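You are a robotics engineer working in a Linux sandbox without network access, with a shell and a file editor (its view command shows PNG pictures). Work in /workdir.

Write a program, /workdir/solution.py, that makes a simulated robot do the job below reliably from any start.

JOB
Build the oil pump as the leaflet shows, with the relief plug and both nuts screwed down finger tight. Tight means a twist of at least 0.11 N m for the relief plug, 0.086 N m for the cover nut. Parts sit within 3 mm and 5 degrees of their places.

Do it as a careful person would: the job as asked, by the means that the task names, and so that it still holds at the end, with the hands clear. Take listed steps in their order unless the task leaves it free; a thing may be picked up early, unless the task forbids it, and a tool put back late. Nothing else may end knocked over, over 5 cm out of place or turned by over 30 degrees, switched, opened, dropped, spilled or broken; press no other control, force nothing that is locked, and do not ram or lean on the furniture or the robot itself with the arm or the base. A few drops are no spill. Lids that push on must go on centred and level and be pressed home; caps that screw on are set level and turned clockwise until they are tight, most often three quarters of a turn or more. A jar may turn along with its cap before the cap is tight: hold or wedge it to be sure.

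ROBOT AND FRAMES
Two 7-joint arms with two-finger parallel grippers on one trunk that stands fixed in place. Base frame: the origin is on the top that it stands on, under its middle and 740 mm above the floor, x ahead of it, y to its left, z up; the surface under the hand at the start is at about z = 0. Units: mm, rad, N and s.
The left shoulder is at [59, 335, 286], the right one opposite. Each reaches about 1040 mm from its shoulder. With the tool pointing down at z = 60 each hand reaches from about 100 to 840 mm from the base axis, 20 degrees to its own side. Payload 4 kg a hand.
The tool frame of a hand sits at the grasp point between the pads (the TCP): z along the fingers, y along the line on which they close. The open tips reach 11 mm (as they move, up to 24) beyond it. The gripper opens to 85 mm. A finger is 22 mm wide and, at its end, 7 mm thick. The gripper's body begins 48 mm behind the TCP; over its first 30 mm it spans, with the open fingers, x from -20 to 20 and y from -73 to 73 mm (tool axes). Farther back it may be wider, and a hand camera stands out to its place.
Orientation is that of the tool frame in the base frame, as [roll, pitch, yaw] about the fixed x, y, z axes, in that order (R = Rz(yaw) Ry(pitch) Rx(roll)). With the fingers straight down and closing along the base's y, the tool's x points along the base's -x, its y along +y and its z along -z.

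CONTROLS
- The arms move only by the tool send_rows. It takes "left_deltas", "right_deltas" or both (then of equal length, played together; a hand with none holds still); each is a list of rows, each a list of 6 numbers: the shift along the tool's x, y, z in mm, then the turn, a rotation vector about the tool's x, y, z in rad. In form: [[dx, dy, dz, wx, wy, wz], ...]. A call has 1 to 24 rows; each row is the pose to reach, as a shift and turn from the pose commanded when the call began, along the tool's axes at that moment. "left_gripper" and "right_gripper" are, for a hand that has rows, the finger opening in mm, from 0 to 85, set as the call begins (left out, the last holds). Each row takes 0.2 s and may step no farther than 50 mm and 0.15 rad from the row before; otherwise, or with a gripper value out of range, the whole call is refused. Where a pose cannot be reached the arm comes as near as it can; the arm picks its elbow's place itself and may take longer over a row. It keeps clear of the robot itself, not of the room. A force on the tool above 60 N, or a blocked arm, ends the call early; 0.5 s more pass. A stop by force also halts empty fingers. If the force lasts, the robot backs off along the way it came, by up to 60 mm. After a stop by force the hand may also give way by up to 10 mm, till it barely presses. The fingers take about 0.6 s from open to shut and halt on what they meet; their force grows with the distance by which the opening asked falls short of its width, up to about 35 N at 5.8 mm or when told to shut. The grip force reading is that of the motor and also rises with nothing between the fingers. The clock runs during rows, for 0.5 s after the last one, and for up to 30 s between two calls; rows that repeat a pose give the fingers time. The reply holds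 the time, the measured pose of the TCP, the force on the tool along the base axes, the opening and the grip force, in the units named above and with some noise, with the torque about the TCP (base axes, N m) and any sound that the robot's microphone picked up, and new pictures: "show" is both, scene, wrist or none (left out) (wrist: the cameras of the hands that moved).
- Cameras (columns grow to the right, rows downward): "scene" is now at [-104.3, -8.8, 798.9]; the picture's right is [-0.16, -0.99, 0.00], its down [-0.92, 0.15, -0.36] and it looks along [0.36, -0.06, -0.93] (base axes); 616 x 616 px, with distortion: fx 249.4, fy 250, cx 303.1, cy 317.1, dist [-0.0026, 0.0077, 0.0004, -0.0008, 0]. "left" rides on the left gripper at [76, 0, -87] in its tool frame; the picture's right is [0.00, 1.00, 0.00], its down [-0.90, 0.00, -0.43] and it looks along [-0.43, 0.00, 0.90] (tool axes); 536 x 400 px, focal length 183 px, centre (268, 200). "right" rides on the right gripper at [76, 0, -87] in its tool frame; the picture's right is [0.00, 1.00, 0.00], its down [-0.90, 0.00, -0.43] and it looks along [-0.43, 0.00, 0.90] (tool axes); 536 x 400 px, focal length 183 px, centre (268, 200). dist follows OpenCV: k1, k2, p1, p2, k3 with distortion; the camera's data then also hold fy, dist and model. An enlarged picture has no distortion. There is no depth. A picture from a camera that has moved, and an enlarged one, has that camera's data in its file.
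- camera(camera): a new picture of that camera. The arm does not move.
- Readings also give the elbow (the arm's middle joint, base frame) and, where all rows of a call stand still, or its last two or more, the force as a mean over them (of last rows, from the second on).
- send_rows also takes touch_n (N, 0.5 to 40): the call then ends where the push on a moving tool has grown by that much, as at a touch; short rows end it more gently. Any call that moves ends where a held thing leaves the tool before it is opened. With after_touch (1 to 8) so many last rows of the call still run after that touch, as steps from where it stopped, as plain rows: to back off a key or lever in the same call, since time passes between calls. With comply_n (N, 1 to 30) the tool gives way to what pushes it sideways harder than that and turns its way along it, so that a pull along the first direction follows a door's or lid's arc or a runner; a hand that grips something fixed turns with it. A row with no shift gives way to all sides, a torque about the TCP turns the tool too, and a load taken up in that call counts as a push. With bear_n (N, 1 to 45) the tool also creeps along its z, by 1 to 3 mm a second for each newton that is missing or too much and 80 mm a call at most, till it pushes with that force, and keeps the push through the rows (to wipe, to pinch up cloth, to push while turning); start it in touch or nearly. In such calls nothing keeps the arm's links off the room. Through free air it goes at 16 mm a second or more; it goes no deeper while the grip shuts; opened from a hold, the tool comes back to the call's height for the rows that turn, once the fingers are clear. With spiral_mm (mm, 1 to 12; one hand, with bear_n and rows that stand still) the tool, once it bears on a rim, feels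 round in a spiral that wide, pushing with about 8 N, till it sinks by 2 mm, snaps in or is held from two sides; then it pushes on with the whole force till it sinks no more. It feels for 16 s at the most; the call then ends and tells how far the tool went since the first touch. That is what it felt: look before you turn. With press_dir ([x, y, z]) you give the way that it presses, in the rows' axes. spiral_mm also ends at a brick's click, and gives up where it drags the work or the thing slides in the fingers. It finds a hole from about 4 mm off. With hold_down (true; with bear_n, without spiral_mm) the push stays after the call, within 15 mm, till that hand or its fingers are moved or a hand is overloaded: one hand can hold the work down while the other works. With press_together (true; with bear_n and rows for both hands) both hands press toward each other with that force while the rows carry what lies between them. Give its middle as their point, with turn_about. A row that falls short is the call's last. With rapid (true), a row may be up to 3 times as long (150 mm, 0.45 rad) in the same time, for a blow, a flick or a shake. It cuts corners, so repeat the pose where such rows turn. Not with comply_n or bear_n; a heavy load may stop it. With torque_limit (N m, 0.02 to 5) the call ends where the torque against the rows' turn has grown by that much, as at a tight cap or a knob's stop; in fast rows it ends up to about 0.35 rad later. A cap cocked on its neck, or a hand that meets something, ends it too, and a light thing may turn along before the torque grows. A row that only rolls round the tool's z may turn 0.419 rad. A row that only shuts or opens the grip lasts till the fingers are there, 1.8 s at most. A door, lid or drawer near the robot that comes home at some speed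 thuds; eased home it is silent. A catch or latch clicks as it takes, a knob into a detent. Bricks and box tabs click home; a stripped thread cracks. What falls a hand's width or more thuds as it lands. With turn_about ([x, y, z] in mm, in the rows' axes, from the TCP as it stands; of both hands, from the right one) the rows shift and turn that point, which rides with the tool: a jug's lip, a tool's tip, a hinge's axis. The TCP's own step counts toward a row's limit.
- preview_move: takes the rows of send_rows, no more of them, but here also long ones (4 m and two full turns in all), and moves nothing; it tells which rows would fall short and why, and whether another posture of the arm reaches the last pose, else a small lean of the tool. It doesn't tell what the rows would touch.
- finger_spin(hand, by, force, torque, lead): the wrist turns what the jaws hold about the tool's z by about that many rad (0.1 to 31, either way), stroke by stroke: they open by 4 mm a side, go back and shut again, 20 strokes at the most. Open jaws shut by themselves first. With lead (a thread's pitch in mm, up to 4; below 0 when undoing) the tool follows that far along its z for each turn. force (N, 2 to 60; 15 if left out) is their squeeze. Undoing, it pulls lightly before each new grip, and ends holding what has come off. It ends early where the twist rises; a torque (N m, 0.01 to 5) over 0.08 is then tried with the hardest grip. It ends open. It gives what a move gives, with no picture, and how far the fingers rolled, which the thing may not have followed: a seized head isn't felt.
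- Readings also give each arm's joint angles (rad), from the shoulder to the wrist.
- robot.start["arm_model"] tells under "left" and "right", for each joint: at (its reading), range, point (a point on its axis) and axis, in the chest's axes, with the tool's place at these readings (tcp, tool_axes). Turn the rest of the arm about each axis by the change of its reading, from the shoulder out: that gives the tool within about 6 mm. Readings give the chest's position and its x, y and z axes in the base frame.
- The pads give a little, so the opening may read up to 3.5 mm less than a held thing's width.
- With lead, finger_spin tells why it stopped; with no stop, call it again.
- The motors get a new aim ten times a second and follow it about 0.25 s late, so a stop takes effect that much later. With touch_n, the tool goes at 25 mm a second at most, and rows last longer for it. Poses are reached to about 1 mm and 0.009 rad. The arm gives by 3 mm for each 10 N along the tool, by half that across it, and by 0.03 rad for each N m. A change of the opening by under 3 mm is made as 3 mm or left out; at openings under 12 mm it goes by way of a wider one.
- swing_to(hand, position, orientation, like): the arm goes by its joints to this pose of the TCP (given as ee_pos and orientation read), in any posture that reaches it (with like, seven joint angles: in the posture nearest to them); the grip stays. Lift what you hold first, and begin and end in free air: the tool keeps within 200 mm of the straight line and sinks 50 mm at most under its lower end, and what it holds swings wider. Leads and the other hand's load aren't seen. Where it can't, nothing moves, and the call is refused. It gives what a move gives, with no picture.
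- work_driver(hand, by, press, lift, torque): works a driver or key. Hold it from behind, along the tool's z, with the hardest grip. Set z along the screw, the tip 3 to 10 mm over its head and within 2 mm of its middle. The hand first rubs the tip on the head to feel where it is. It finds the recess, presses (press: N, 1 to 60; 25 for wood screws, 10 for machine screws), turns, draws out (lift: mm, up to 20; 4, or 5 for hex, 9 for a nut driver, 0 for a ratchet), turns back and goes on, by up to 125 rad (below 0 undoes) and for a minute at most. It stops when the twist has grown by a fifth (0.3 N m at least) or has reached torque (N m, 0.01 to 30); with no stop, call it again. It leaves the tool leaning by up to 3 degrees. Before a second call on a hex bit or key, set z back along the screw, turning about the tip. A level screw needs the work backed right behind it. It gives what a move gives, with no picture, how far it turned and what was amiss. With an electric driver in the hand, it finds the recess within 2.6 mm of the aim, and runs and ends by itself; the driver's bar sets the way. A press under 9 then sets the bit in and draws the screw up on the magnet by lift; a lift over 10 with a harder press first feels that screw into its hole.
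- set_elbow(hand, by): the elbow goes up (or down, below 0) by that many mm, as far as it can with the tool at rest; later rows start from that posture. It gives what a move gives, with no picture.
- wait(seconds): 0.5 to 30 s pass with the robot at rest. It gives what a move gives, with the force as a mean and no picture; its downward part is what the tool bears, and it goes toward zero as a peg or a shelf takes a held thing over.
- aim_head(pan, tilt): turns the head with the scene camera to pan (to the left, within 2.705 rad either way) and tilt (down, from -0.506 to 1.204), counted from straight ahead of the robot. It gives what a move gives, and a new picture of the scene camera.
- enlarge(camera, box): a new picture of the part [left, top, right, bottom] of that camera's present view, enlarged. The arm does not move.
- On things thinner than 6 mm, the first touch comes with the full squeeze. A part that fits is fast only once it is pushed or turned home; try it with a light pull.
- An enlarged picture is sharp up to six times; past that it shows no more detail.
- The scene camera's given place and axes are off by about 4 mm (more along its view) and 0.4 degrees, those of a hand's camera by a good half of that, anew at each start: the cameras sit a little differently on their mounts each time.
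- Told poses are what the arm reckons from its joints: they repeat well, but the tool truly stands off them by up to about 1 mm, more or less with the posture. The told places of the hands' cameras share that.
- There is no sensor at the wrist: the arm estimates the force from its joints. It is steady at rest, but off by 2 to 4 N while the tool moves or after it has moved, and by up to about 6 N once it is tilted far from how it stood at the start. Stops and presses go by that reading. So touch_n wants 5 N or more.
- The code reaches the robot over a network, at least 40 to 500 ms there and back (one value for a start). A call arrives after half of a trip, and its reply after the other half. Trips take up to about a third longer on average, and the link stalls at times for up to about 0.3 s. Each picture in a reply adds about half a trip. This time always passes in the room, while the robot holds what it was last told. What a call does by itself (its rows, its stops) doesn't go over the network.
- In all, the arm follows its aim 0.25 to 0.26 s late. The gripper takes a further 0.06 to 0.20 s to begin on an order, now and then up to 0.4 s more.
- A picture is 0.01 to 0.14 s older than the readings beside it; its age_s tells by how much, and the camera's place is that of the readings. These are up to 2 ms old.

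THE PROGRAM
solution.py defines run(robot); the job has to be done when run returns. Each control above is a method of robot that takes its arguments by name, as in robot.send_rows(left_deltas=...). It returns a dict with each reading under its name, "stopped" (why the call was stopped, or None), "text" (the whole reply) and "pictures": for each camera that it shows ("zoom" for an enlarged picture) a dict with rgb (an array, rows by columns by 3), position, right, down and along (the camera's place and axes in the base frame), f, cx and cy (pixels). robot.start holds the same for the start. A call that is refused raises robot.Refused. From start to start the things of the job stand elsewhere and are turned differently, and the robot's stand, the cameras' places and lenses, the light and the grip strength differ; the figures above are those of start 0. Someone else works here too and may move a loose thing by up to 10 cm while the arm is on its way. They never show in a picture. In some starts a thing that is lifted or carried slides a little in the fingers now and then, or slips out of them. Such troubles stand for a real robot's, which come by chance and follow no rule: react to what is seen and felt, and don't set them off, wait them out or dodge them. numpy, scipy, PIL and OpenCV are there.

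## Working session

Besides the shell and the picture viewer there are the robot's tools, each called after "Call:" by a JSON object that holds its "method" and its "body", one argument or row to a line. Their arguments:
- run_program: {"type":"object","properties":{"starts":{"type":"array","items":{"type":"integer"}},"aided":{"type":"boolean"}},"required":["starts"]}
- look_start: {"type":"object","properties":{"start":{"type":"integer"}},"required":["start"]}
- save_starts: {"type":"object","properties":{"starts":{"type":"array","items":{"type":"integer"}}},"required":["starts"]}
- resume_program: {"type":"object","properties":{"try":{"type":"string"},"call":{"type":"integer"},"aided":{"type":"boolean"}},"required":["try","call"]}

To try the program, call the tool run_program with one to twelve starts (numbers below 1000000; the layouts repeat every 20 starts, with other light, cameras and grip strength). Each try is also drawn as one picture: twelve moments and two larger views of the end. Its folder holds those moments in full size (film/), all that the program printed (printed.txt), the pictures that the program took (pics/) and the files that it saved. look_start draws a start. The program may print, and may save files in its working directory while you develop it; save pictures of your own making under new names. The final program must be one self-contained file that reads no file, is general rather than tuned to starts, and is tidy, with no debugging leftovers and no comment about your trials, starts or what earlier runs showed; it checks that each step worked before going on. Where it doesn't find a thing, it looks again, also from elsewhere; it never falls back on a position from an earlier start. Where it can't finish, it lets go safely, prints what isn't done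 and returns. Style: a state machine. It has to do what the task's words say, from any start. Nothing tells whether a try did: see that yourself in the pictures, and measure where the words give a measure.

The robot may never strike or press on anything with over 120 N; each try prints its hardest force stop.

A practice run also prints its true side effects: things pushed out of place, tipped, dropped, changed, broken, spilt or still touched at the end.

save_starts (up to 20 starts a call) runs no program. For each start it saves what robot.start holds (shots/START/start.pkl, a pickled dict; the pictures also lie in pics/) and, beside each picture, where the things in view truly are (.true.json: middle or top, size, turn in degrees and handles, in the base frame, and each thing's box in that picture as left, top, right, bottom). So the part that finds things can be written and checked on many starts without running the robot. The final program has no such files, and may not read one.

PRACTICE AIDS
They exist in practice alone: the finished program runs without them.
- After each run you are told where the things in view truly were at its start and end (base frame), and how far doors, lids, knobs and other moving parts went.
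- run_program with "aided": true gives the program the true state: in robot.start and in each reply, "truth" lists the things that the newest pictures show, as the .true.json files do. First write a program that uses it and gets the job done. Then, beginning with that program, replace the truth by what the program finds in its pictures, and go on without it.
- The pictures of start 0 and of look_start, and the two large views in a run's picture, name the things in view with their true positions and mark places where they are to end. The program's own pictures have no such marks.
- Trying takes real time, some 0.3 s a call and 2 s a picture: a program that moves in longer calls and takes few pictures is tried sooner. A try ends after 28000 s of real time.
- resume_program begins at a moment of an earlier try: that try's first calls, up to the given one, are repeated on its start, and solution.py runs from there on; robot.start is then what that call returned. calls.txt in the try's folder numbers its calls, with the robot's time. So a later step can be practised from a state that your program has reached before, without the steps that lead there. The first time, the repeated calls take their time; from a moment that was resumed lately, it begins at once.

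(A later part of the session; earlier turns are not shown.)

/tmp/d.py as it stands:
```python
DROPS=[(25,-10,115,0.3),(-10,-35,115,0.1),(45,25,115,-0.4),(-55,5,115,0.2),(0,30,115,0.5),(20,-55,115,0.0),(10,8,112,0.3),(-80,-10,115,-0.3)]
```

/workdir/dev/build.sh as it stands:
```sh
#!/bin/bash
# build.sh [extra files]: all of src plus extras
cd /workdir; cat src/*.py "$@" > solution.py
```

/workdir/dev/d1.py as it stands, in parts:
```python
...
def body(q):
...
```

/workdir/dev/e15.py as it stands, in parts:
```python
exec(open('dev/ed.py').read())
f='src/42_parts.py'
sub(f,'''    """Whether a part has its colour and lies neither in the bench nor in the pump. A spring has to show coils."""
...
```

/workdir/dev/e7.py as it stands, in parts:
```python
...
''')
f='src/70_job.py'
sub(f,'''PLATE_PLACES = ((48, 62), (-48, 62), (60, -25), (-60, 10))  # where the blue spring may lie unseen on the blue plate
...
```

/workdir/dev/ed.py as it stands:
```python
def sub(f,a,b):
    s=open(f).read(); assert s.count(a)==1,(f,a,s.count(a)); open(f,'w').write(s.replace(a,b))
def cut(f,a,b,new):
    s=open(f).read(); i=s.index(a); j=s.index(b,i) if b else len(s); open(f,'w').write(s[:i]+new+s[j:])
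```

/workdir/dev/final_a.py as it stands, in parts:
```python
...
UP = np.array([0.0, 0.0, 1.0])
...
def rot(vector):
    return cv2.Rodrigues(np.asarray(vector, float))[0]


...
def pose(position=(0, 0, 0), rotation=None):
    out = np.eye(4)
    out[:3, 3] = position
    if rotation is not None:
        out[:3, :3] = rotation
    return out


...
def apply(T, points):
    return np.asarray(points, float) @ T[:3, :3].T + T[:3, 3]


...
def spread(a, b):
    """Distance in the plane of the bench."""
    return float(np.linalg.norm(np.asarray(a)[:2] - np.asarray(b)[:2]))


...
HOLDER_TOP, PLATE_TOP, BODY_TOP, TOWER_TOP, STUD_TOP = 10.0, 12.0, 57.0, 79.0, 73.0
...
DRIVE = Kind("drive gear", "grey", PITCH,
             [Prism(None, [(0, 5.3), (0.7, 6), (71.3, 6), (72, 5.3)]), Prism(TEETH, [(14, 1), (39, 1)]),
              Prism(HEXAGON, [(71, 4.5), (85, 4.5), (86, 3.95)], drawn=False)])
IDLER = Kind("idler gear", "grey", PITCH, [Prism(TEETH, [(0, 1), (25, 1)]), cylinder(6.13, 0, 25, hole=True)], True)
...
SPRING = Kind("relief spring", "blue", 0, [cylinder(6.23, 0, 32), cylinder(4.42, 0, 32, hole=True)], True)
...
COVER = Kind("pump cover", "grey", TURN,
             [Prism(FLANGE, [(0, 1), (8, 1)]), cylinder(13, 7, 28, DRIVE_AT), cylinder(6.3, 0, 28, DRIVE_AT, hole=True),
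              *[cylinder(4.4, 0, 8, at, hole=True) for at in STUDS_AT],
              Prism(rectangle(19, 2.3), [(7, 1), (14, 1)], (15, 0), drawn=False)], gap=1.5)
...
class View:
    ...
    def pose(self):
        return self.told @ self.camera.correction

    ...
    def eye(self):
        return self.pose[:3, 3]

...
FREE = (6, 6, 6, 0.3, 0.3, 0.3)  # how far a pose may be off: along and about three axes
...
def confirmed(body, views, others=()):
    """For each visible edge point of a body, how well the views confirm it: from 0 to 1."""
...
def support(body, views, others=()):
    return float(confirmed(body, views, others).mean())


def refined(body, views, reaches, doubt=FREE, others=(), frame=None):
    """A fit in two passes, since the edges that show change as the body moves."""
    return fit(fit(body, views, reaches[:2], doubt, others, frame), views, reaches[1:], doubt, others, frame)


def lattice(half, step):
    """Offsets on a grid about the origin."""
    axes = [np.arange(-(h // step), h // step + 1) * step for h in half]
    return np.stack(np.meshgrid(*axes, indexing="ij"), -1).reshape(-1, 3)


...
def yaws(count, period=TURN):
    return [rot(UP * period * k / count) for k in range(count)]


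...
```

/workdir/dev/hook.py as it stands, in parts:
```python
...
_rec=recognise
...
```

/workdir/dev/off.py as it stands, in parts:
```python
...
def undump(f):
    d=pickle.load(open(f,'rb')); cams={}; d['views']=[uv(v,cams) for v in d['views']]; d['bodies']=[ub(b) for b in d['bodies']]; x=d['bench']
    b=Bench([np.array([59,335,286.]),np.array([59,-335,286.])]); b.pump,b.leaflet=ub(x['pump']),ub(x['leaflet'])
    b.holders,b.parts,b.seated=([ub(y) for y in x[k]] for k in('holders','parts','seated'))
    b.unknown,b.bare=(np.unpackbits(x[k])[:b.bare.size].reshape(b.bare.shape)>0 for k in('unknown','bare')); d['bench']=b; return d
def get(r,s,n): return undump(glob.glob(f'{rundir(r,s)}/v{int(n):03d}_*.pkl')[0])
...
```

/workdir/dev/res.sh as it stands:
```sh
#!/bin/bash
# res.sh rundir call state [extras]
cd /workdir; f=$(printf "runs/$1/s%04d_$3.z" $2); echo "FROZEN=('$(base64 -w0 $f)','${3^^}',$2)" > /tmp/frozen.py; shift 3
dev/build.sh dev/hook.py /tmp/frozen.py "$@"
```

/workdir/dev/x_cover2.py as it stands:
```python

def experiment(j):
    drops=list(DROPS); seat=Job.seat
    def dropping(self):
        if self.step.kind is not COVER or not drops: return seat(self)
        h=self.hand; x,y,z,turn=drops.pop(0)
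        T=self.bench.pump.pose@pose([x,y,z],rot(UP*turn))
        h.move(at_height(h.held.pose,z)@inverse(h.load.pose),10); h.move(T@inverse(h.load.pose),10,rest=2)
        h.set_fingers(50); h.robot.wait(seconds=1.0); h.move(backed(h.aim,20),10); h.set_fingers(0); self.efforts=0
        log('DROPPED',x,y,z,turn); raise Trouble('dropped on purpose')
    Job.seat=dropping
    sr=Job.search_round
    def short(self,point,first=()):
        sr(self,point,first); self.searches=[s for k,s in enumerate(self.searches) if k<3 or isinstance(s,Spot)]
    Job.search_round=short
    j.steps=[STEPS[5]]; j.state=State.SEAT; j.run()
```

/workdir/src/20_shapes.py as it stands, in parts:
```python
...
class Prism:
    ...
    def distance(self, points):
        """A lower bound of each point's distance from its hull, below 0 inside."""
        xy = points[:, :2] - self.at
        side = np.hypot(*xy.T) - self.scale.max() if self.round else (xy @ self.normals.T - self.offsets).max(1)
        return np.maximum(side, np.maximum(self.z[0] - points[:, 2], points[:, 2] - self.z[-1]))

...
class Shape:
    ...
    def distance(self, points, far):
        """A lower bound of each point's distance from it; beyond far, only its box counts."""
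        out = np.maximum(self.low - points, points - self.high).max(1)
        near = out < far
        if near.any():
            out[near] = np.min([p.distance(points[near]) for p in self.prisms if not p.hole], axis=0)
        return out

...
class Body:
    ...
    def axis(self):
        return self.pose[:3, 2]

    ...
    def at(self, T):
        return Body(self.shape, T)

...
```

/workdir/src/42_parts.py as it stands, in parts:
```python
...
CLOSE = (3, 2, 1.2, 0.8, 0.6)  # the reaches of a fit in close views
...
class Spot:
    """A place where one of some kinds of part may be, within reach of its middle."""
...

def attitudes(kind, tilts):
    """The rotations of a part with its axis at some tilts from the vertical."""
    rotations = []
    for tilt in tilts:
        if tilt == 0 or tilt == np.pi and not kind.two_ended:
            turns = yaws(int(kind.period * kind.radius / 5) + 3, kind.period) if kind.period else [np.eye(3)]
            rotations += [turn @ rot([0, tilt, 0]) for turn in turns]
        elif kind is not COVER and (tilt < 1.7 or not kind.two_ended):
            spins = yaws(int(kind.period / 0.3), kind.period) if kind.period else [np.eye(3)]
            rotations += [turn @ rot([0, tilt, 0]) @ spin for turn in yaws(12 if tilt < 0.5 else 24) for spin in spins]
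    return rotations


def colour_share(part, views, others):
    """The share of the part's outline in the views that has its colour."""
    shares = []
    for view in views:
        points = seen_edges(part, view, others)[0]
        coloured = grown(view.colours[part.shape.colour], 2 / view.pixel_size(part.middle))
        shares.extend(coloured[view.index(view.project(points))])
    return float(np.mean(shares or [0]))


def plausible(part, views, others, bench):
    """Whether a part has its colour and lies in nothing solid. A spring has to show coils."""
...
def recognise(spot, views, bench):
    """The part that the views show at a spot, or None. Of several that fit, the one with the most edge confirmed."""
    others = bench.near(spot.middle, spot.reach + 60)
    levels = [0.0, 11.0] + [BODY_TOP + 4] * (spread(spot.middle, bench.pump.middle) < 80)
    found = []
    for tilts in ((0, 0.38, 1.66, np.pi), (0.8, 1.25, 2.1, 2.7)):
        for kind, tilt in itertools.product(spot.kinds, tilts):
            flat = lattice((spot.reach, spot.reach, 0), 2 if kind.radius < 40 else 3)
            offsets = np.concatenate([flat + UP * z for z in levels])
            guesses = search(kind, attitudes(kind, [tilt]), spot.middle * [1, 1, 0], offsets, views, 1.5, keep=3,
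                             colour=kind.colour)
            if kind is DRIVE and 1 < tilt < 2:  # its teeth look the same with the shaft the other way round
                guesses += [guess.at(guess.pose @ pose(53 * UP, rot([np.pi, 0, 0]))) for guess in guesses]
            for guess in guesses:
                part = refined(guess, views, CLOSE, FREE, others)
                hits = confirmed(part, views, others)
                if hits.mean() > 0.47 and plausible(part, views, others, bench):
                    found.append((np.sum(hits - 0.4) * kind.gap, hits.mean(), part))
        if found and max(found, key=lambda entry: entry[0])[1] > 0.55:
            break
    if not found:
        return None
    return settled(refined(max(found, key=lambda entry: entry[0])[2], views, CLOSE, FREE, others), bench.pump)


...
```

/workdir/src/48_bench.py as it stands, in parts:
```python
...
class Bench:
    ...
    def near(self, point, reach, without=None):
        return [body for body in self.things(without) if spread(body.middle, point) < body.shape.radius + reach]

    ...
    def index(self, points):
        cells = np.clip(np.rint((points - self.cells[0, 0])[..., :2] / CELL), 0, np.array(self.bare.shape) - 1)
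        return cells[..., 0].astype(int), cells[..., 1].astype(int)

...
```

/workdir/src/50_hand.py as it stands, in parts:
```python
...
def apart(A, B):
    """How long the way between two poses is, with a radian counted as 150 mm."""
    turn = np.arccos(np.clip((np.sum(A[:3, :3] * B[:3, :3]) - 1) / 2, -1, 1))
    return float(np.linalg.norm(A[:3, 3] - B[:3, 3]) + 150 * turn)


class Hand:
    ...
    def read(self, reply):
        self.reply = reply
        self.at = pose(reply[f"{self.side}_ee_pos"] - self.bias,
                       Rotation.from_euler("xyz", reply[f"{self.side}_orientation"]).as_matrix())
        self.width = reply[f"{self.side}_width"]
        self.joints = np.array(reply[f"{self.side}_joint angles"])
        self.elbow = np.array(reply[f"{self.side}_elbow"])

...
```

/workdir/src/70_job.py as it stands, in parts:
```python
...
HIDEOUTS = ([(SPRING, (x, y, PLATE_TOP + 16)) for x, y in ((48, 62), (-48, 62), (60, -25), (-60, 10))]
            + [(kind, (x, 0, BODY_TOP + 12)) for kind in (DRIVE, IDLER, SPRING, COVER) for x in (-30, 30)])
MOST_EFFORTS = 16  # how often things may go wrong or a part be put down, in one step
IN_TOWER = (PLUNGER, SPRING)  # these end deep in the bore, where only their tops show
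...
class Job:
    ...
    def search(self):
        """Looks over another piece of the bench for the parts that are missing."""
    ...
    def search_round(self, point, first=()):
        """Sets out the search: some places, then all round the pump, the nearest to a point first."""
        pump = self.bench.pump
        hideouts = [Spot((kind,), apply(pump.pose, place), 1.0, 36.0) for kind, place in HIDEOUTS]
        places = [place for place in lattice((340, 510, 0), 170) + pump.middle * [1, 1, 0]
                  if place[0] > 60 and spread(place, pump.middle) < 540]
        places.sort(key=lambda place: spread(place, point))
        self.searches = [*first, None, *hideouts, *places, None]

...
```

```bash
cd /workdir && cp -r src /tmp/src_before_e16 && cat > dev/e16.py <<'EOF'
exec(open('dev/ed.py').read())
f='src/42_parts.py'
s=open(f).read()
a=s.index('def attitudes'); b=s.index('def colour_share')
s=s[:a]+'''def tilts(kind):
    """The tilts from the vertical that a part's axis is looked for at: the usual ones, and the others."""
    if kind is COVER:
        return (0, np.pi), (0.45, 0.9, 2.5)
    if kind.two_ended:
        return (0, 0.38, 1.66), (0.8, 1.25)
    return (0, 0.38, 1.66, np.pi), (0.8, 1.25, 2.1, 2.7)


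def attitudes(kind, tilt):
    """The rotations of a part with its axis at some tilt."""
    if tilt in (0, np.pi):
        turns = yaws(int(kind.period * kind.radius / 5) + 3, kind.period) if kind.period else [np.eye(3)]
        return [turn @ rot([0, tilt, 0]) for turn in turns]
    spins = yaws(int(kind.period / 0.3), kind.period) if kind.period else [np.eye(3)]
    return [turn @ rot([0, tilt, 0]) @ spin for turn in yaws(12 if tilt < 0.5 else 24) for spin in spins]


def candidates(kind, tilt, spot, views, others, pump):
    """Fits of a part at about some tilt, resting on the bench, on a plate or on the pump's body."""
    foot, coarse = spot.middle * [1, 1, 0], 3 if kind is COVER else 1
    levels = [0.0, 11.0] + [BODY_TOP + 4] * (spread(foot, pump.middle) < 80)
    offsets = np.concatenate([lattice((spot.reach, spot.reach, 0), 2 * coarse) + UP * z for z in levels])
    offsets = offsets[pump.distance(foot + offsets + 14 * UP) > 0]
    guesses = search(kind, attitudes(kind, tilt), foot, offsets, views, 1.5 * coarse, keep=3 * coarse,
                     colour=kind.colour)
    if kind is DRIVE and 1 < tilt < 2:  # its teeth look the same with the shaft the other way round
        guesses += [guess.at(guess.pose @ pose(53 * UP, rot([np.pi, 0, 0]))) for guess in guesses]
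    if kind is COVER:
        guesses = [refined(guess, views, (10, 7, 5, 4), FREE, others) for guess in guesses]
    return [refined(guess, views, CLOSE, FREE, others) for guess in guesses]


'''+s[b:]
a=s.index('    levels = [0.0, 11.0] + [BODY_TOP + 4] * (spread(spot.middle'); b=s.index('    if not found:\n')
s=s[:a]+'''    found = []
    for group in (0, 1):
        for kind, tilt in [(kind, tilt) for kind in spot.kinds for tilt in tilts(kind)[group]]:
            for part in candidates(kind, tilt, spot, views, others, bench.pump):
                hits = confirmed(part, views, others)
                if hits.mean() > 0.47 and plausible(part, views, others, bench):
                    found.append((np.sum(hits - 0.4) * kind.gap, hits.mean(), part))
        if found and max(found, key=lambda entry: entry[0])[1] > 0.55:
            break
'''+s[b:]
open(f,'w').write(s)
sub('src/70_job.py','MOST_EFFORTS = 16 ','MOST_EFFORTS = 24 ')
EOF
python3 dev/e16.py && grep -n "attitudes\|tilts" src/*.py && cat > dev/t36.py <<'EOF'
exec(open('dev/off.py').read())
np.set_printoptions(precision=1,suppress=True,linewidth=200)
k,n,only=int(sys.argv[1]),int(sys.argv[2]),sys.argv[3]
fs=sorted(f for p in sys.argv[4:] for f in glob.glob(p+'/v*_rec.pkl'))[k::n]
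def desc(b,views,bench): return b and f'{b.shape.name} {b.middle} t{np.degrees(np.arccos(np.clip(b.axis[2],-1,1))):.0f} q{support(b,views,bench.near(b.middle,80)):.2f}'
same=0; T=[]
for f in fs:
    d=undump(f); kinds,middle,merit,reach=d['spot']
    if only=='cover' and 'COVER' not in kinds or only=='rest' and 'COVER' in kinds: continue
    t=time.time(); new=recognise(Spot(tuple(globals()[x] for x in kinds),middle,merit,reach),d['views'],d['bench']); old=d['bodies'][0]; T.append(time.time()-t)
    ok=(new is None and old is None) or (new and old and new.shape is old.shape and np.linalg.norm(new.middle-old.middle)<1.0 and abs(new.axis@old.axis)>0.997 and (new.shape is not COVER or apart(new.pose,old.pose)<2.5))
    if ok: same+=1
    else: print(f[5:-8],kinds[0],middle,'|',desc(old,d['views'],d['bench']),'=>',desc(new,d['views'],d['bench']),flush=True)
print('same',same,'of',len(T),'time mean %.1f max %.1f'%(np.mean(T),max(T)))
EOF
(timeout 570 python3 dev/t36.py 0 2 cover 'runs/06[01]_*' 'runs/05[2789]_*' > /tmp/a.txt 2>&1 &); timeout 570 python3 dev/t36.py 1 2 cover 'runs/06[01]_*' 'runs/05[2789]_*'; sleep 5; cat /tmp/a.txt
```

```text
src/42_parts.py:44:def tilts(kind):
src/42_parts.py:45:    """The tilts from the vertical that a part's axis is looked for at: the usual ones, and the others."""
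src/42_parts.py:53:def attitudes(kind, tilt):
src/42_parts.py:68:    guesses = search(kind, attitudes(kind, tilt), foot, offsets, views, 1.5 * coarse, keep=3 * coarse,
src/42_parts.py:106:        for kind, tilt in [(kind, tilt) for kind in spot.kinds for tilt in tilts(kind)[group]]:
057_start246/v007 COVER [363.4 245.7   8. ] | pump cover [355.  245.4  12.9] t168 q0.50 => pump cover [354.  247.4  12.5] t164 q0.81
057_start246/v019 COVER [368.3 247.1  12.5] | pump cover [354.7 247.1  12.6] t166 q0.77 => pump cover [354.  247.3  12.4] t164 q0.85
057_start246/v049 COVER [368.7 246.7  12.7] | pump cover [354.5 247.   12.6] t166 q0.76 => pump cover [353.9 247.1  12.6] t164 q0.84
061_start272/v062 COVER [300.  100.2  69. ] | None => pump cover [327.2 116.9 103.4] t41 q0.82
same 33 of 37 time mean 4.7 max 19.6
057_start246/v022 COVER [368.7 247.1  12.6] | pump cover [354.5 247.4  12.6] t165 q0.76 => pump cover [354.  247.3  12.7] t164 q0.79
057_start246/v046 COVER [368.  247.   12.5] | pump cover [354.7 246.7  12.7] t166 q0.75 => pump cover [353.9 246.9  12.4] t164 q0.85
same 36 of 38 time mean 3.5 max 19.9
```

```bash
cd /workdir && cat > dev/e17.py <<'EOF'
exec(open('dev/ed.py').read())
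f='src/70_job.py'
sub(f,'''            + [(kind, (x, 0, BODY_TOP + 12)) for kind in (DRIVE, IDLER, SPRING, COVER) for x in (-30, 30)])
''','''            + [(kind, (x, 0, BODY_TOP + 12)) for kind in (DRIVE, IDLER, SPRING) for x in (-30, 30)]
            + [(COVER, (0, 10, BODY_TOP + 12))])
''')
sub(f,'''apply(pump.pose, place), 1.0, 36.0) for kind''','''apply(pump.pose, place), 1.0, max(36.0, kind.radius)) for kind''')
EOF
python3 dev/e17.py; python3 - <<'EOF'
import os; os.chdir('/workdir')
exec(open('dev/off.py').read())
for n in (59,62):
    d=get(61,272,n); b=d['bench']; t=time.time()
    p=recognise(Spot((COVER,),apply(b.pump.pose,(0,10,69)),1.0,COVER.radius),d['views'],b); print(p and p.middle,time.time()-t)
EOF
(python3 dev/t36.py 0 2 rest 'runs/06[01]_*' 'runs/05[24579]_*' > /tmp/a.txt 2>&1 &); (python3 dev/t36.py 1 2 rest 'runs/06[01]_*' 'runs/05[24579]_*' > /tmp/b.txt 2>&1 &); for i in $(seq 52); do sleep 10; pgrep -f t36.py >/dev/null || break; done; cat /tmp/a.txt /tmp/b.txt
```

```text
[327.2595223  116.86883426 103.40210462] 30.925600051879883
[327.19182669 116.88560147 103.40232166] 30.400519371032715
Still running in the background as job /tmp/bash_jobs.1000/f1b9bcce655e (pid 17476).
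```

```bash
for i in $(seq 55); do pgrep -f "python3 dev/t36.py [01] 2 rest" | xargs -r ps -o comm= -p | grep -q python || break; sleep 10; done; cat /tmp/a.txt /tmp/b.txt | cut -c1-190
```

```text
059_start265/v060 DRIVE [591.9 119.2  25. ] | idler gear [599.5  99.6  20.1] t89 q0.49 => None
```

```bash
for i in $(seq 56); do grep -q "^same" /tmp/a.txt && grep -q "^same" /tmp/b.txt && break; sleep 10; done; cat /tmp/a.txt /tmp/b.txt | cut -c1-190; ps aux | grep "t36.py" | grep -v grep | wc -l
```

```text
059_start265/v060 DRIVE [591.9 119.2  25. ] | idler gear [599.5  99.6  20.1] t89 q0.49 => None
same 226 of 227 time mean 3.3 max 13.9
same 226 of 226 time mean 3.4 max 15.1
0
```

```bash
cd /workdir && echo "DROPS=[(0,30,115,0.5),(20,-55,115,0.0),(10,8,112,0.3),(-80,-10,115,-0.3),(30,30,115,0.1),(-30,40,115,-0.3),(5,70,115,0.0),(70,-20,115,0.3),(-20,-70,115,0.6)]" > /tmp/d.py; dev/res.sh 060_start272 255 seat /tmp/d.py dev/x_cover2.py
```

```text
(no output)
```

Call:
{"method": "resume_program", "body": {
  "try": "060_start272",
  "call": 255
}}

```text
start 272: the program ran to its end; ended at 1960 s after 617 calls; force stops 0; side effects: none; picture: runs/062_start272/film.png
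truly, at the start (base frame, mm): drive gear middle [184.0, 423.0, 43.0], turned 47.0 degrees; idler gear middle [474.0, 201.0, 13.0], turned 158.0 degrees; relief plunger middle [391.0, -201.0, 10.0], turned -115.0 degrees; relief spring middle [428.0, 30.0, 16.0], turned 164.0 degrees; pump cover middle [486.0, 366.0, 14.0], turned 158.0 degrees; relief plug middle [318.0, -188.0, 11.0], turned -68.0 degrees; cover nut middle [203.0, -149.0, 6.0], turned 102.0 degrees; cover nut middle [182.0, -45.0, 6.0], turned -123.0 degrees; leaflet middle [561.0, -88.0, 133.0], turned -88.0 degrees; pump gear holder middle [297.0, 371.0, 13.0], turned -56.0 degrees; relief valve holder middle [298.0, -87.0, 11.0], turned -93.0 degrees; oil filter middle [680.0, 530.0, 55.0], turned -90.0 degrees; engine oil bottle middle [670.0, 650.0, 112.0], turned -82.0 degrees
truly, at the end (base frame, mm): drive gear middle [300.0, 147.0, 61.0], turned 21.0 degrees; pump cover middle [299.0, 130.0, 71.0], turned -90.0 degrees; relief plug middle [366.0, 130.0, 82.0], turned -42.0 degrees; cover nut middle [203.0, -149.0, 6.0], turned 102.0 degrees; cover nut middle [182.0, -45.0, 6.0], turned -123.0 degrees
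Trouble: dropped on purpose
Trouble: the pump cover is not in its seat
Trouble: dropped on purpose
Trouble: the pump cover is not in its seat
Trouble: dropped on purpose
Trouble: the pump cover is not in its seat
Trouble: dropped on purpose
Trouble: dropped on purpose
Trouble: the pump cover is not in its seat
Trouble: dropped on purpose
Trouble: the pump cover is not in its seat
Trouble: dropped on purpose
Trouble: the pump cover is not in its seat
Trouble: there is no way to take the pump cover as it lies
Trouble: there is no way to take the pump cover as it lies
Trouble: there is no way to take the pump cover as it lies
Trouble: there is no way to take the pump cover as it lies
Trouble: there is no way to take the pump cover as it lies
Trouble: dropped on purpose
Trouble: the pump cover is not in its seat
Trouble: dropped on purpose
Trouble: the pump cover is not in its seat
The pump is built.
clock 1960 views 128 real 1522
```

```bash
cd /workdir && grep -E "DROPPED|spot .*cover|plan |TROUBLE [gcf][raih]|DRAG [a-z]" runs/062_start272/log.txt | grep -v "not in its seat" | sed -e 's/  */ /g' | cut -c1-120
```

```text
 606.1 DROPPED 0 30 115 0.50
 694.8 spot 10 cover [391.39 180.3 8. ] 0.62 -> None 
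 725.8 spot 13 cover [406.4 104.26 8. ] 0.57 -> None 
 760.2 spot 16 cover [786.25 272.4 8. ] 0.56 -> None 
 783.5 spot 22 cover [309.96 130.22 69. ] 1.00 -> cover [329.43 119.23 106.63] t35 0.83
 783.5 plan left seat cover [329.43 119.23 106.63] t35 lean 34.54 w 26 40.00 tips 11.50
 832.5 DROPPED 20 -55 115 0.00
 896.2 spot 29 cover [147.36 86.42 8. ] 0.98 -> cover [152.78 81.09 12.44] t164 0.94
 896.2 plan left STAGE cover [152.78 81.09 12.44] t164 lean 15.57 w 80.20 85.00 tips 19.50
 941.5 spot 34 cover [540. 360. 31.76] 2.00 -> cover [540.52 356.17 12.44] t164 0.90
 941.5 plan left STAGE cover [540.52 356.17 12.44] t164 lean 29.59 w 80.20 85.00 tips 2.94
 981.2 spot 39 cover [540. 360. 69.47] 2.00 -> cover [518.35 330.94 14. ] t0 0.83
 981.2 plan left seat cover [518.35 330.94 14. ] t0 lean 0.00 w 26 40.00 tips 11.50
1007.6 DROPPED 10 8 112 0.30
1072.9 spot 46 cover [228.7 46.97 8. ] 0.55 -> cover [261.71 13.94 25.3 ] t0 0.77
1072.9 plan left seat cover [261.71 13.94 25.3 ] t0 lean 0.00 w 26 40.00 tips 11.50
1103.3 DROPPED -80 -10 115 -0.30
1136.5 spot 51 cover [361.48 225.94 8. ] 1.00 -> cover [358.92 226.74 25.5 ] t0 0.68
1136.5 plan left seat cover [358.92 226.74 25.5 ] t0 lean 0.00 w 26 40.00 tips 11.50
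1162.4 DROPPED 30 30 115 0.10
1248.2 spot 65 cover [391.75 39.19 8. ] 1.00 -> cover [385.95 39.16 25.58] t0 0.68
1248.2 plan left seat cover [385.95 39.16 25.58] t0 lean 0.00 w 26 40.00 tips 13.00
1281.4 DROPPED -30 40 115 -0.30
1357.0 spot 72 cover [349.06 215.47 8. ] 0.95 -> cover [347.94 215.17 47.09] t31 0.84
1357.0 plan left seat cover [347.94 215.17 47.09] t31 lean 31.09 w 26 40.00 tips 11.50
1388.8 DROPPED 5 70 115 0.00
1454.1 spot 79 cover [442.87 151.28 8. ] 0.47 -> cover [443.12 110.41 15. ] t161 0.94
1454.1 plan left seat cover [347.97 215.02 46.91] t31 lean 31.23 w 26 40.00 tips 11.50
1454.1 DRAG pump cover left
1509.5 spot 82 cover [433.22 100.51 15. ] 2.00 -> cover [439.06 110.82 13.22] t165 0.82
1509.5 plan left seat cover [347.97 215.02 46.91] t31 lean 31.23 w 26 40.00 tips 11.50
1509.5 DRAG pump cover right
1531.2 spot 86 cover [434.7 111.73 8. ] 0.87 -> cover [438.96 110.82 13.23] t165 0.80
1531.2 plan left seat cover [347.97 215.02 46.91] t31 lean 31.23 w 26 40.00 tips 11.50
1531.2 DRAG pump cover right
1578.6 spot 96 cover [445.58 111.29 8. ] 0.94 -> cover [439.11 110.56 13.21] t165 0.89
1578.6 plan left seat cover [347.97 215.02 46.91] t31 lean 31.23 w 26 40.00 tips 11.50
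1578.6 DRAG pump cover left
1618.0 spot 99 cover [421.79 93.23 13.21] 2.00 -> cover [438.84 110.5 13.22] t165 0.83
1618.0 plan left seat cover [347.97 215.02 46.91] t31 lean 31.23 w 26 40.00 tips 11.50
1618.0 DRAG pump cover left
1655.3 spot 102 cover [432.5 134.16 13.22] 2.00 -> cover [427.52 139.68 13.44] t172 0.87
1655.3 plan left STAGE cover [427.52 139.68 13.44] t172 lean 37.79 w 80.20 85.00 tips -0.24
1702.6 spot 107 cover [580. 280. 69.47] 2.00 -> cover [585.03 311.48 14. ] t0 0.79
1702.6 plan left seat cover [585.03 311.48 14. ] t0 lean 0.00 w 26 40.00 tips 11.50
1731.6 DROPPED 70 -20 115 0.30
1797.2 spot 114 cover [221.49 25.87 8. ] 0.17 -> cover [253.37 0.26 25.15] t0 0.80
1797.2 plan left seat cover [253.37 0.26 25.15] t0 lean 0.00 w 26 40.00 tips 11.50
1830.3 DROPPED -20 -70 115 0.60
1897.3 spot 121 cover [201.81 129.13 8. ] 1.00 -> cover [198.54 131.75 20.07] t7 0.86
1897.3 plan left seat cover [198.54 131.75 20.07] t7 lean 12.98 w 26 40.00 tips 10.32
```

```bash
cd /workdir && dev/build.sh && wc -l solution.py && awk 'length>120' solution.py | head && python -c "import ast;ast.parse(open('solution.py').read())" && (python -m pyflakes solution.py 2>/dev/null || echo "no pyflakes") && grep -n "open(\|pickle\|truth\|np.save\|imwrite" solution.py | head -20
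```

```text
2292 solution.py
no pyflakes
```

```bash
cd /workdir && sed -n 1,420p solution.py
```

```text
"""Builds the oil pump: drive gear, idler gear, plunger, spring, plug, cover, two nuts.

Things are found by colour and then measured by fitting their known shapes to the edges in
several pictures. Units are mm, rad and N; a pose is a 4 x 4 matrix.
"""
import heapq
import itertools
from contextlib import suppress
from dataclasses import dataclass
from enum import Enum, auto
from functools import cached_property, lru_cache
from typing import Iterator

import cv2
import numpy as np
from scipy.spatial.transform import Rotation

# ----------------------------------------------------------------------------- geometry

UP = np.array([0.0, 0.0, 1.0])
TURN = 2 * np.pi


def unit(v):
    v = np.asarray(v, float)
    return v / (np.linalg.norm(v, axis=-1, keepdims=True) + 1e-12)


def cross(a, b):
    return np.array([a[1] * b[2] - a[2] * b[1], a[2] * b[0] - a[0] * b[2], a[0] * b[1] - a[1] * b[0]])


def rot(vector):
    return cv2.Rodrigues(np.asarray(vector, float))[0]


def rotvec(matrix):
    return Rotation.from_matrix(matrix).as_rotvec()


def pose(position=(0, 0, 0), rotation=None):
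    out = np.eye(4)
    out[:3, 3] = position
    if rotation is not None:
        out[:3, :3] = rotation
    return out


def inverse(T):
    return pose(-T[:3, :3].T @ T[:3, 3], T[:3, :3].T)


def apply(T, points):
    return np.asarray(points, float) @ T[:3, :3].T + T[:3, 3]


def about(point, vector):
    """The motion that turns about a point."""
    R = rot(vector)
    return pose(point - R @ point, R)


def shifted(T, offset):
    return pose(T[:3, 3] + offset, T[:3, :3])


def at_height(T, z):
    return pose([*T[:2, 3], z], T[:3, :3])


def heading(v):
    return float(np.arctan2(v[1], v[0]))


def level(angle):
    return np.array([np.cos(angle), np.sin(angle), 0.0])


def wrap(angle, period=TURN):
    return (angle + period / 2) % period - period / 2


def angle_between(a, b):
    return float(np.arctan2(np.linalg.norm(cross(a, b)), np.dot(a, b)))


def swing(a, b):
    """The shortest turn that takes direction a to direction b, as a rotation vector."""
    return unit(cross(a, b)) * angle_between(a, b)


def cheapest_first(options, judge, enough=25):
    """Yields results by their whole cost. Options are (cost, option); judge gives (further cost, result) or None."""
    good = []
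    for cost, option in sorted(options, key=lambda entry: entry[0]):
        while good and (good[0][0] <= cost or len(good) >= enough):
            yield good.pop(0)
        verdict = judge(option)
        if verdict:
            good = sorted(good + [(cost + verdict[0], verdict[1])], key=lambda entry: entry[0])
    yield from good


def spread(a, b):
    """Distance in the plane of the bench."""
    return float(np.linalg.norm(np.asarray(a)[:2] - np.asarray(b)[:2]))


# ----------------------------------------------------------------------------- shapes

def regular(corners):
    """A regular polygon with its flats at distance 1 and a corner on the x axis."""
    a = np.arange(corners) * TURN / corners
    return np.c_[np.cos(a), np.sin(a)] / np.cos(np.pi / corners)


def rectangle(half_x, half_y):
    return np.array([[half_x, half_y], [-half_x, half_y], [-half_x, -half_y], [half_x, -half_y]], float)


def rounded(centres, radius):
    points = np.concatenate([np.asarray(c) + radius * regular(48) for c in centres])
    return cv2.convexHull(points.astype(np.float32))[:, 0].astype(float)


def toothed(flank, teeth):
    tooth = np.array([(x, -y) for x, y in flank] + list(flank[::-1]))
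    return np.concatenate([tooth @ rot(UP * TURN * k / teeth)[:2, :2].T for k in range(teeth)])


class Prism:
    """An outline (None: the unit circle) drawn up along z through a profile of (z, scale)."""

    def __init__(self, outline, profile, at=(0, 0), hole=False, drawn=True):
        self.round = outline is None
        self.outline = regular(72) * np.cos(np.pi / 72) if self.round else np.asarray(outline, float)
        self.z, self.scale = np.array(profile, float).T
        self.at, self.hole, self.drawn = np.array(at, float), hole, drawn
        dense = np.concatenate([np.linspace(a, b, 200, endpoint=False) for a, b in self.sides()])
        angles = np.arctan2(dense[:, 1], dense[:, 0])
        self.reach = np.interp(np.linspace(-np.pi, np.pi, 5761), angles, np.hypot(*dense.T), period=TURN)
        hull = cv2.convexHull((self.outline * self.scale.max()).astype(np.float32))[:, 0]
        self.normals = unit(np.roll(hull, -1, 0) - hull) @ [[0, -1], [1, 0]]
        self.offsets = np.sum(self.normals * hull, axis=1)

    def sides(self):
        return zip(self.outline, np.roll(self.outline, -1, 0))

    def contains(self, points):
        out = np.zeros(len(points), bool)
        near = np.flatnonzero((points[:, 2] > self.z[0]) & (points[:, 2] < self.z[-1]))
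        x, y = (points[near, :2] - self.at).T
        limit = np.interp(points[near, 2], self.z, self.scale)
        if not self.round:
            limit = limit * self.reach[np.rint((np.arctan2(y, x) + np.pi) * 5760 / TURN).astype(int)]
        out[near] = x * x + y * y < limit * limit
        return out

    def distance(self, points):
        """A lower bound of each point's distance from its hull, below 0 inside."""
        xy = points[:, :2] - self.at
        side = np.hypot(*xy.T) - self.scale.max() if self.round else (xy @ self.normals.T - self.offsets).max(1)
        return np.maximum(side, np.maximum(self.z[0] - points[:, 2], points[:, 2] - self.z[-1]))

    def ring(self, level_index):
        xy = self.at + self.outline * self.scale[level_index]
        return np.c_[xy, np.full(len(xy), self.z[level_index])]

    def creases(self, gap):
        """Points and directions along its rings and upright corners."""
        points, along = [], []
        for k in range(len(self.z)):
            ring = self.ring(k)
            step = np.roll(ring, -1, 0) - ring
            ends = np.r_[0, np.cumsum(np.linalg.norm(step, axis=1))]
            count = max(12, int(ends[-1] / gap))
            s = (np.arange(count) + 0.5) * ends[-1] / count
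            i = np.searchsorted(ends, s) - 1
            points.append(ring[i] + unit(step[i]) * (s - ends[i])[:, None])
            along.append(unit(step[i]))
        step = unit(np.roll(self.outline, -1, 0) - self.outline)
        sharp = np.sum(step * np.roll(step, 1, 0), axis=1) < 0.6
        for k in range(len(self.z) - 1):
            for a, b in zip(self.ring(k)[sharp], self.ring(k + 1)[sharp]):
                points.append(line_points(a, b, gap))
                along.append(np.tile(unit(b - a), (len(points[-1]), 1)))
        return np.concatenate(points), np.concatenate(along)

    def limbs(self, eye, gap):
        """Points and directions along the two lines where a round side turns away from the eye."""
        to_eye = eye[:2] - self.at
        points, along = [np.zeros((0, 3))], [np.zeros((0, 3))]
        for k in range(len(self.z) - 1):
            if self.scale[k] >= np.hypot(*to_eye):
                continue
            for side in (-1, 1):
                out = level(heading(to_eye) + side * np.arccos(self.scale[k] / np.hypot(*to_eye)))[:2]
                a, b = (np.r_[self.at + out * self.scale[j], self.z[j]] for j in (k, k + 1))
                points.append(line_points(a, b, gap))
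                along.append(np.tile(unit(b - a), (len(points[-1]), 1)))
        return np.concatenate(points), np.concatenate(along)


def line_points(a, b, gap):
    count = int(np.linalg.norm(b - a) / gap)
    return a + (b - a) * ((np.arange(count) + 0.5) / max(count, 1))[:, None]


class Shape:
    """A rigid thing made of prisms; a later prism adds to or cuts from the earlier ones."""

    period = TURN  # it looks the same after this turn about its z axis (0: after any turn)

    def __init__(self, prisms, gap=1.0):
        self.prisms, self.gap = prisms, gap
        points, along = map(np.concatenate, zip(*[p.creases(gap) for p in prisms if p.drawn]))
        a = unit(np.cross(along, [0.31, 0.17, 0.93]))
        b = np.cross(along, a)
        angles = np.arange(24) * TURN / 24
        filled = np.mean([self.contains(points + 0.25 * gap * (a * np.cos(t) + b * np.sin(t))) for t in angles], axis=0)
        keep = (filled > 0.03) & (filled < 0.97) & (abs(filled - 0.5) > 0.06)
        self.points, self.along = points[keep], along[keep]
        self.corners = np.concatenate([p.ring(k) for p in prisms if not p.hole for k in range(len(p.z))])
        self.low, self.high = self.corners.min(0), self.corners.max(0)
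        self.middle = (self.low + self.high) / 2
        self.radius = float(np.linalg.norm(self.corners - self.middle, axis=1).max())

    @cached_property
    def filling(self):
        """Points spread evenly through it."""
        points = self.middle + lattice((self.high - self.low) / 2, self.radius / 15)
        return points[self.contains(points)]

    def contains(self, points):
        out = np.zeros(len(points), bool)
        for prism in self.prisms:
            out[prism.contains(points)] = not prism.hole
        return out

    def distance(self, points, far):
        """A lower bound of each point's distance from it; beyond far, only its box counts."""
        out = np.maximum(self.low - points, points - self.high).max(1)
        near = out < far
        if near.any():
            out[near] = np.min([p.distance(points[near]) for p in self.prisms if not p.hole], axis=0)
        return out

    def hides(self, points, eye):
        """Which points it hides from the eye; all in its own frame."""
        way = unit(eye - points) + 1e-9
        bounds = np.sort([(self.low - points) / way, (self.high - points) / way], axis=0)
        enter, leave = np.maximum(bounds[0].max(1), 0.5), bounds[1].min(1)
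        crossing = np.flatnonzero(enter < leave)
        depths = enter[crossing, None] + (leave - enter)[crossing, None] * np.linspace(0.01, 0.99, 24) ** 1.7
        rays = points[crossing, None] + way[crossing, None] * depths[..., None]
        out = np.zeros(len(points), bool)
        out[crossing] = self.contains(rays.reshape(-1, 3)).reshape(depths.shape).any(1)
        return out

    def edges(self, eye):
        """The points and directions of the edges that show from the eye; all in its own frame."""
        limbs = [p.limbs(eye, self.gap) for p in self.prisms if p.round and p.drawn and not p.hole]
        points = np.concatenate([self.points] + [p for p, _ in limbs])
        along = np.concatenate([self.along] + [t for _, t in limbs])
        keep = ~self.hides(points + 0.05 * unit(eye - points), eye)
        return points[keep], along[keep]


@dataclass(eq=False)
class Body:
    """A shape at a place."""
    shape: Shape
    pose: np.ndarray

    @property
    def middle(self):
        return apply(self.pose, self.shape.middle)

    @property
    def axis(self):
        return self.pose[:3, 2]

    @property
    def lowest(self):
        return float(apply(self.pose, self.shape.corners)[:, 2].min())

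    def at(self, T):
        return Body(self.shape, T)

    def moved(self, motion):
        """The body after a motion. A round one is not turned about its own axis."""
        T = motion @ self.pose
        if not self.shape.period:
            T[:3, :3] = rot(swing(self.axis, T[:3, 2])) @ self.pose[:3, :3]
        return self.at(T)

    def distance(self, points, far=40.0):
        return self.shape.distance(apply(inverse(self.pose), points), far)

    def overlap(self, other):
        """The share of it that lies within another body."""
        return float(other.shape.contains(apply(inverse(other.pose) @ self.pose, self.shape.filling)).mean())

    def hides(self, points, eye):
        back = inverse(self.pose)
        return self.shape.hides(apply(back, points), apply(back, eye))

    def edges(self, eye, others=()):
        points, along = self.shape.edges(apply(inverse(self.pose), eye))
        points, along = apply(self.pose, points), along @ self.pose[:3, :3].T
        for other in others:
            shown = ~other.hides(points, eye)
            points, along = points[shown], along[shown]
        return points, along

    def pieces(self):
        """The corners of each of its solid prisms."""
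        return [apply(self.pose, np.concatenate([p.ring(k) for k in range(len(p.z))]))
                for p in self.shape.prisms if not p.hole]


def cylinder(radius, z0, z1, at=(0, 0), **options):
    return Prism(None, [(z0, radius), (z1, radius)], at, **options)


def slab(half_x, half_y, height, at=(0, 0)):
    return Prism(rectangle(half_x, half_y), [(0, 1), (height - 1, 1), (height, 0.988)], at)


HEXAGON = regular(6)
TEETH = toothed([(12.75, 2.25), (14.2, 2.5), (15.7, 2.6), (17.2, 2.23), (18.6, 1.59), (19.95, 0.6)], 10)
PITCH = TURN / 10
FLANGE = rounded([(s * x, s * y) for s in (1, -1) for x, y in ((55.6, 27.6), (55.6, 1.4), (25, -27.6))], 12.5)

# The pump's frame lies on the bench: x from the drive gear to the idler, y toward the relief tower.
DRIVE_AT, IDLER_AT, TOWER_AT, STUDS_AT = (-17, 0), (17, 0), (0, 66), ((52, 24), (-52, -24))
HOLDER_TOP, PLATE_TOP, BODY_TOP, TOWER_TOP, STUD_TOP = 10.0, 12.0, 57.0, 79.0, 73.0
PLATE = slab(85.1, 72, PLATE_TOP, (0, 19))
PUMP = Shape([PLATE,
              Prism(FLANGE, [(PLATE_TOP, 1), (BODY_TOP, 1)]),
              cylinder(20.3, 32, BODY_TOP, DRIVE_AT, hole=True),
              cylinder(20.3, 32, BODY_TOP, IDLER_AT, hole=True),
              cylinder(6.15, 18, 32, DRIVE_AT, hole=True),
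              Prism(None, [(31, 5.95), (54.7, 5.95), (55.5, 5.15)], IDLER_AT),
              *[cylinder(4, 40, STUD_TOP, at) for at in STUDS_AT],
              cylinder(14, PLATE_TOP, TOWER_TOP, TOWER_AT),
              cylinder(8.3, 68, TOWER_TOP, TOWER_AT, hole=True),
              cylinder(7.3, 18, 68, TOWER_AT, hole=True, drawn=False),
              Prism(rectangle(11, 8), [(PLATE_TOP, 1), (44, 1)], (0, 46), drawn=False),
              Prism(rectangle(12, 5), [(20, 1), (46, 1)], (0, -44), drawn=False),
              *[cylinder(7, PLATE_TOP, 19, (x, y), drawn=False) for x in (-76, 76) for y in (-44, 82)]], gap=2.0)
RELIEF_HOLDER = Shape([slab(85, 60, 10),
                       *[piece for x, outer, top in ((-55, 12, 15), (0, 11.5, 22), (55, 13, 22))
                         for piece in (cylinder(outer, 9, top, (x, 30)),
                                       cylinder(outer - 4.5, 10, top, (x, 30), hole=True))],
                       *[cylinder(r, 9, top, (x, -30)) for x in (-30, 30) for r, top in ((7, 13), (3.5, 19))]], gap=2.0)
GEAR_HOLDER = Shape([slab(85, 55, 10), cylinder(12.5, 9, 15, (-41, 0)), cylinder(5.3, 9, 24, (-41, 0)),
                     cylinder(11, 9, 26, (45, 0)), cylinder(6.5, 10, 26, (45, 0), hole=True)], gap=2.0)
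# The leaflet is a board that leans back over its foot; its frame has z along the ridge and y up.
LEAFLET = Shape([Prism([(64.5, -88), (64.5, 177), (-128.5, -88)], [(-210, 1), (210, 1)], (32, 88))], gap=6.0)
LEAFLET_UP = np.array([[0.0, 0.0, 1.0], [1.0, 0.0, 0.0], [0.0, 1.0, 0.0]])


class Kind(Shape):
    """A kind of part. A two-ended one may go in either way up."""

    def __init__(self, name, colour, period, prisms, two_ended=False, gap=1.0):
        super().__init__(prisms, gap)
        self.name, self.colour, self.period, self.two_ended = name, colour, period, two_ended


DRIVE = Kind("drive gear", "grey", PITCH,
             [Prism(None, [(0, 5.3), (0.7, 6), (71.3, 6), (72, 5.3)]), Prism(TEETH, [(14, 1), (39, 1)]),
              Prism(HEXAGON, [(71, 4.5), (85, 4.5), (86, 3.95)], drawn=False)])
IDLER = Kind("idler gear", "grey", PITCH, [Prism(TEETH, [(0, 1), (25, 1)]), cylinder(6.13, 0, 25, hole=True)], True)
PLUNGER = Kind("relief plunger", "brass", 0, [Prism(None, [(0, 6), (1, 7), (19, 7), (20, 6)])], True)
SPRING = Kind("relief spring", "blue", 0, [cylinder(6.23, 0, 32), cylinder(4.42, 0, 32, hole=True)], True)
PLUG = Kind("relief plug", "brass", TURN / 6, [cylinder(8, 0, 9), Prism(HEXAGON, [(8.7, 11), (19.5, 11), (20.8, 10)])])
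COVER = Kind("pump cover", "grey", TURN,
             [Prism(FLANGE, [(0, 1), (8, 1)]), cylinder(13, 7, 28, DRIVE_AT), cylinder(6.3, 0, 28, DRIVE_AT, hole=True),
              *[cylinder(4.4, 0, 8, at, hole=True) for at in STUDS_AT],
              Prism(rectangle(19, 2.3), [(7, 1), (14, 1)], (15, 0), drawn=False)], gap=1.5)
NUT = Kind("cover nut", "brass", TURN / 6,
           [cylinder(8.4, 0, 1.7), Prism(HEXAGON, [(1, 6.55), (12, 6.55)]), cylinder(4.2, 0, 12, hole=True)], gap=0.7)


# ----------------------------------------------------------------------------- pictures

def camera_pose(picture):
    u, _, v = np.linalg.svd(np.c_[picture["right"], picture["down"], picture["along"]])
    return pose(picture["position"], u @ v)


def disc(radius):
    size = 2 * max(int(round(radius)), 0) + 1
    return cv2.getStructuringElement(cv2.MORPH_ELLIPSE, (size, size))


def grown(mask, radius):
    """A mask grown by so many pixels, or shrunk if that is below 0."""
    change = cv2.dilate if radius > 0 else cv2.erode
    return change(mask.astype(np.uint8), disc(abs(radius))) > 0


def share(mask, region):
    """How much of a region lies in a mask."""
    return np.count_nonzero(mask & region) / max(np.count_nonzero(region), 1)


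class Camera:
    """What is known of a camera: the error of its told place, and the bench's colour as it sees it."""

    def __init__(self, robot, name):
        self.robot, self.name = robot, name
        self.lens = robot.start["pictures"][name]
        self.correction = np.eye(4)
        self.bench_tint = np.zeros(2)

    def learn_bench(self, view, points):
        """Takes the commonest tint at some points as the bench's."""
```

```bash
cd /workdir && cp solution.py dev/final_candidate_4.py && python - <<'E'
import ast,re,collections
src=open('solution.py').read()
t=ast.parse(src)
names=collections.Counter(re.findall(r'[A-Za-z_]\w*',src))
defs=set()
for n in ast.walk(t):
    if isinstance(n,(ast.FunctionDef,ast.ClassDef)): defs.add(n.name)
    if isinstance(n,ast.Name) and isinstance(n.ctx,ast.Store): defs.add(n.id)
    if isinstance(n,ast.Attribute) and isinstance(n.ctx,ast.Store): defs.add(n.attr)
    if isinstance(n,ast.alias): defs.add(n.asname or n.name)
    if isinstance(n,ast.arg): defs.add(n.arg)
print([d for d in defs if names[d]<2])
E
grep -n "print(" solution.py
```

```text
['unscrew', 'check', 'finish', 'choose', 'drag', 'set_down', 'push_home', 'recover']
1837:        print(f"Not done: {undone}." if undone else "The pump is built.")
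2253:        print(f"Trouble: {trouble}")
```

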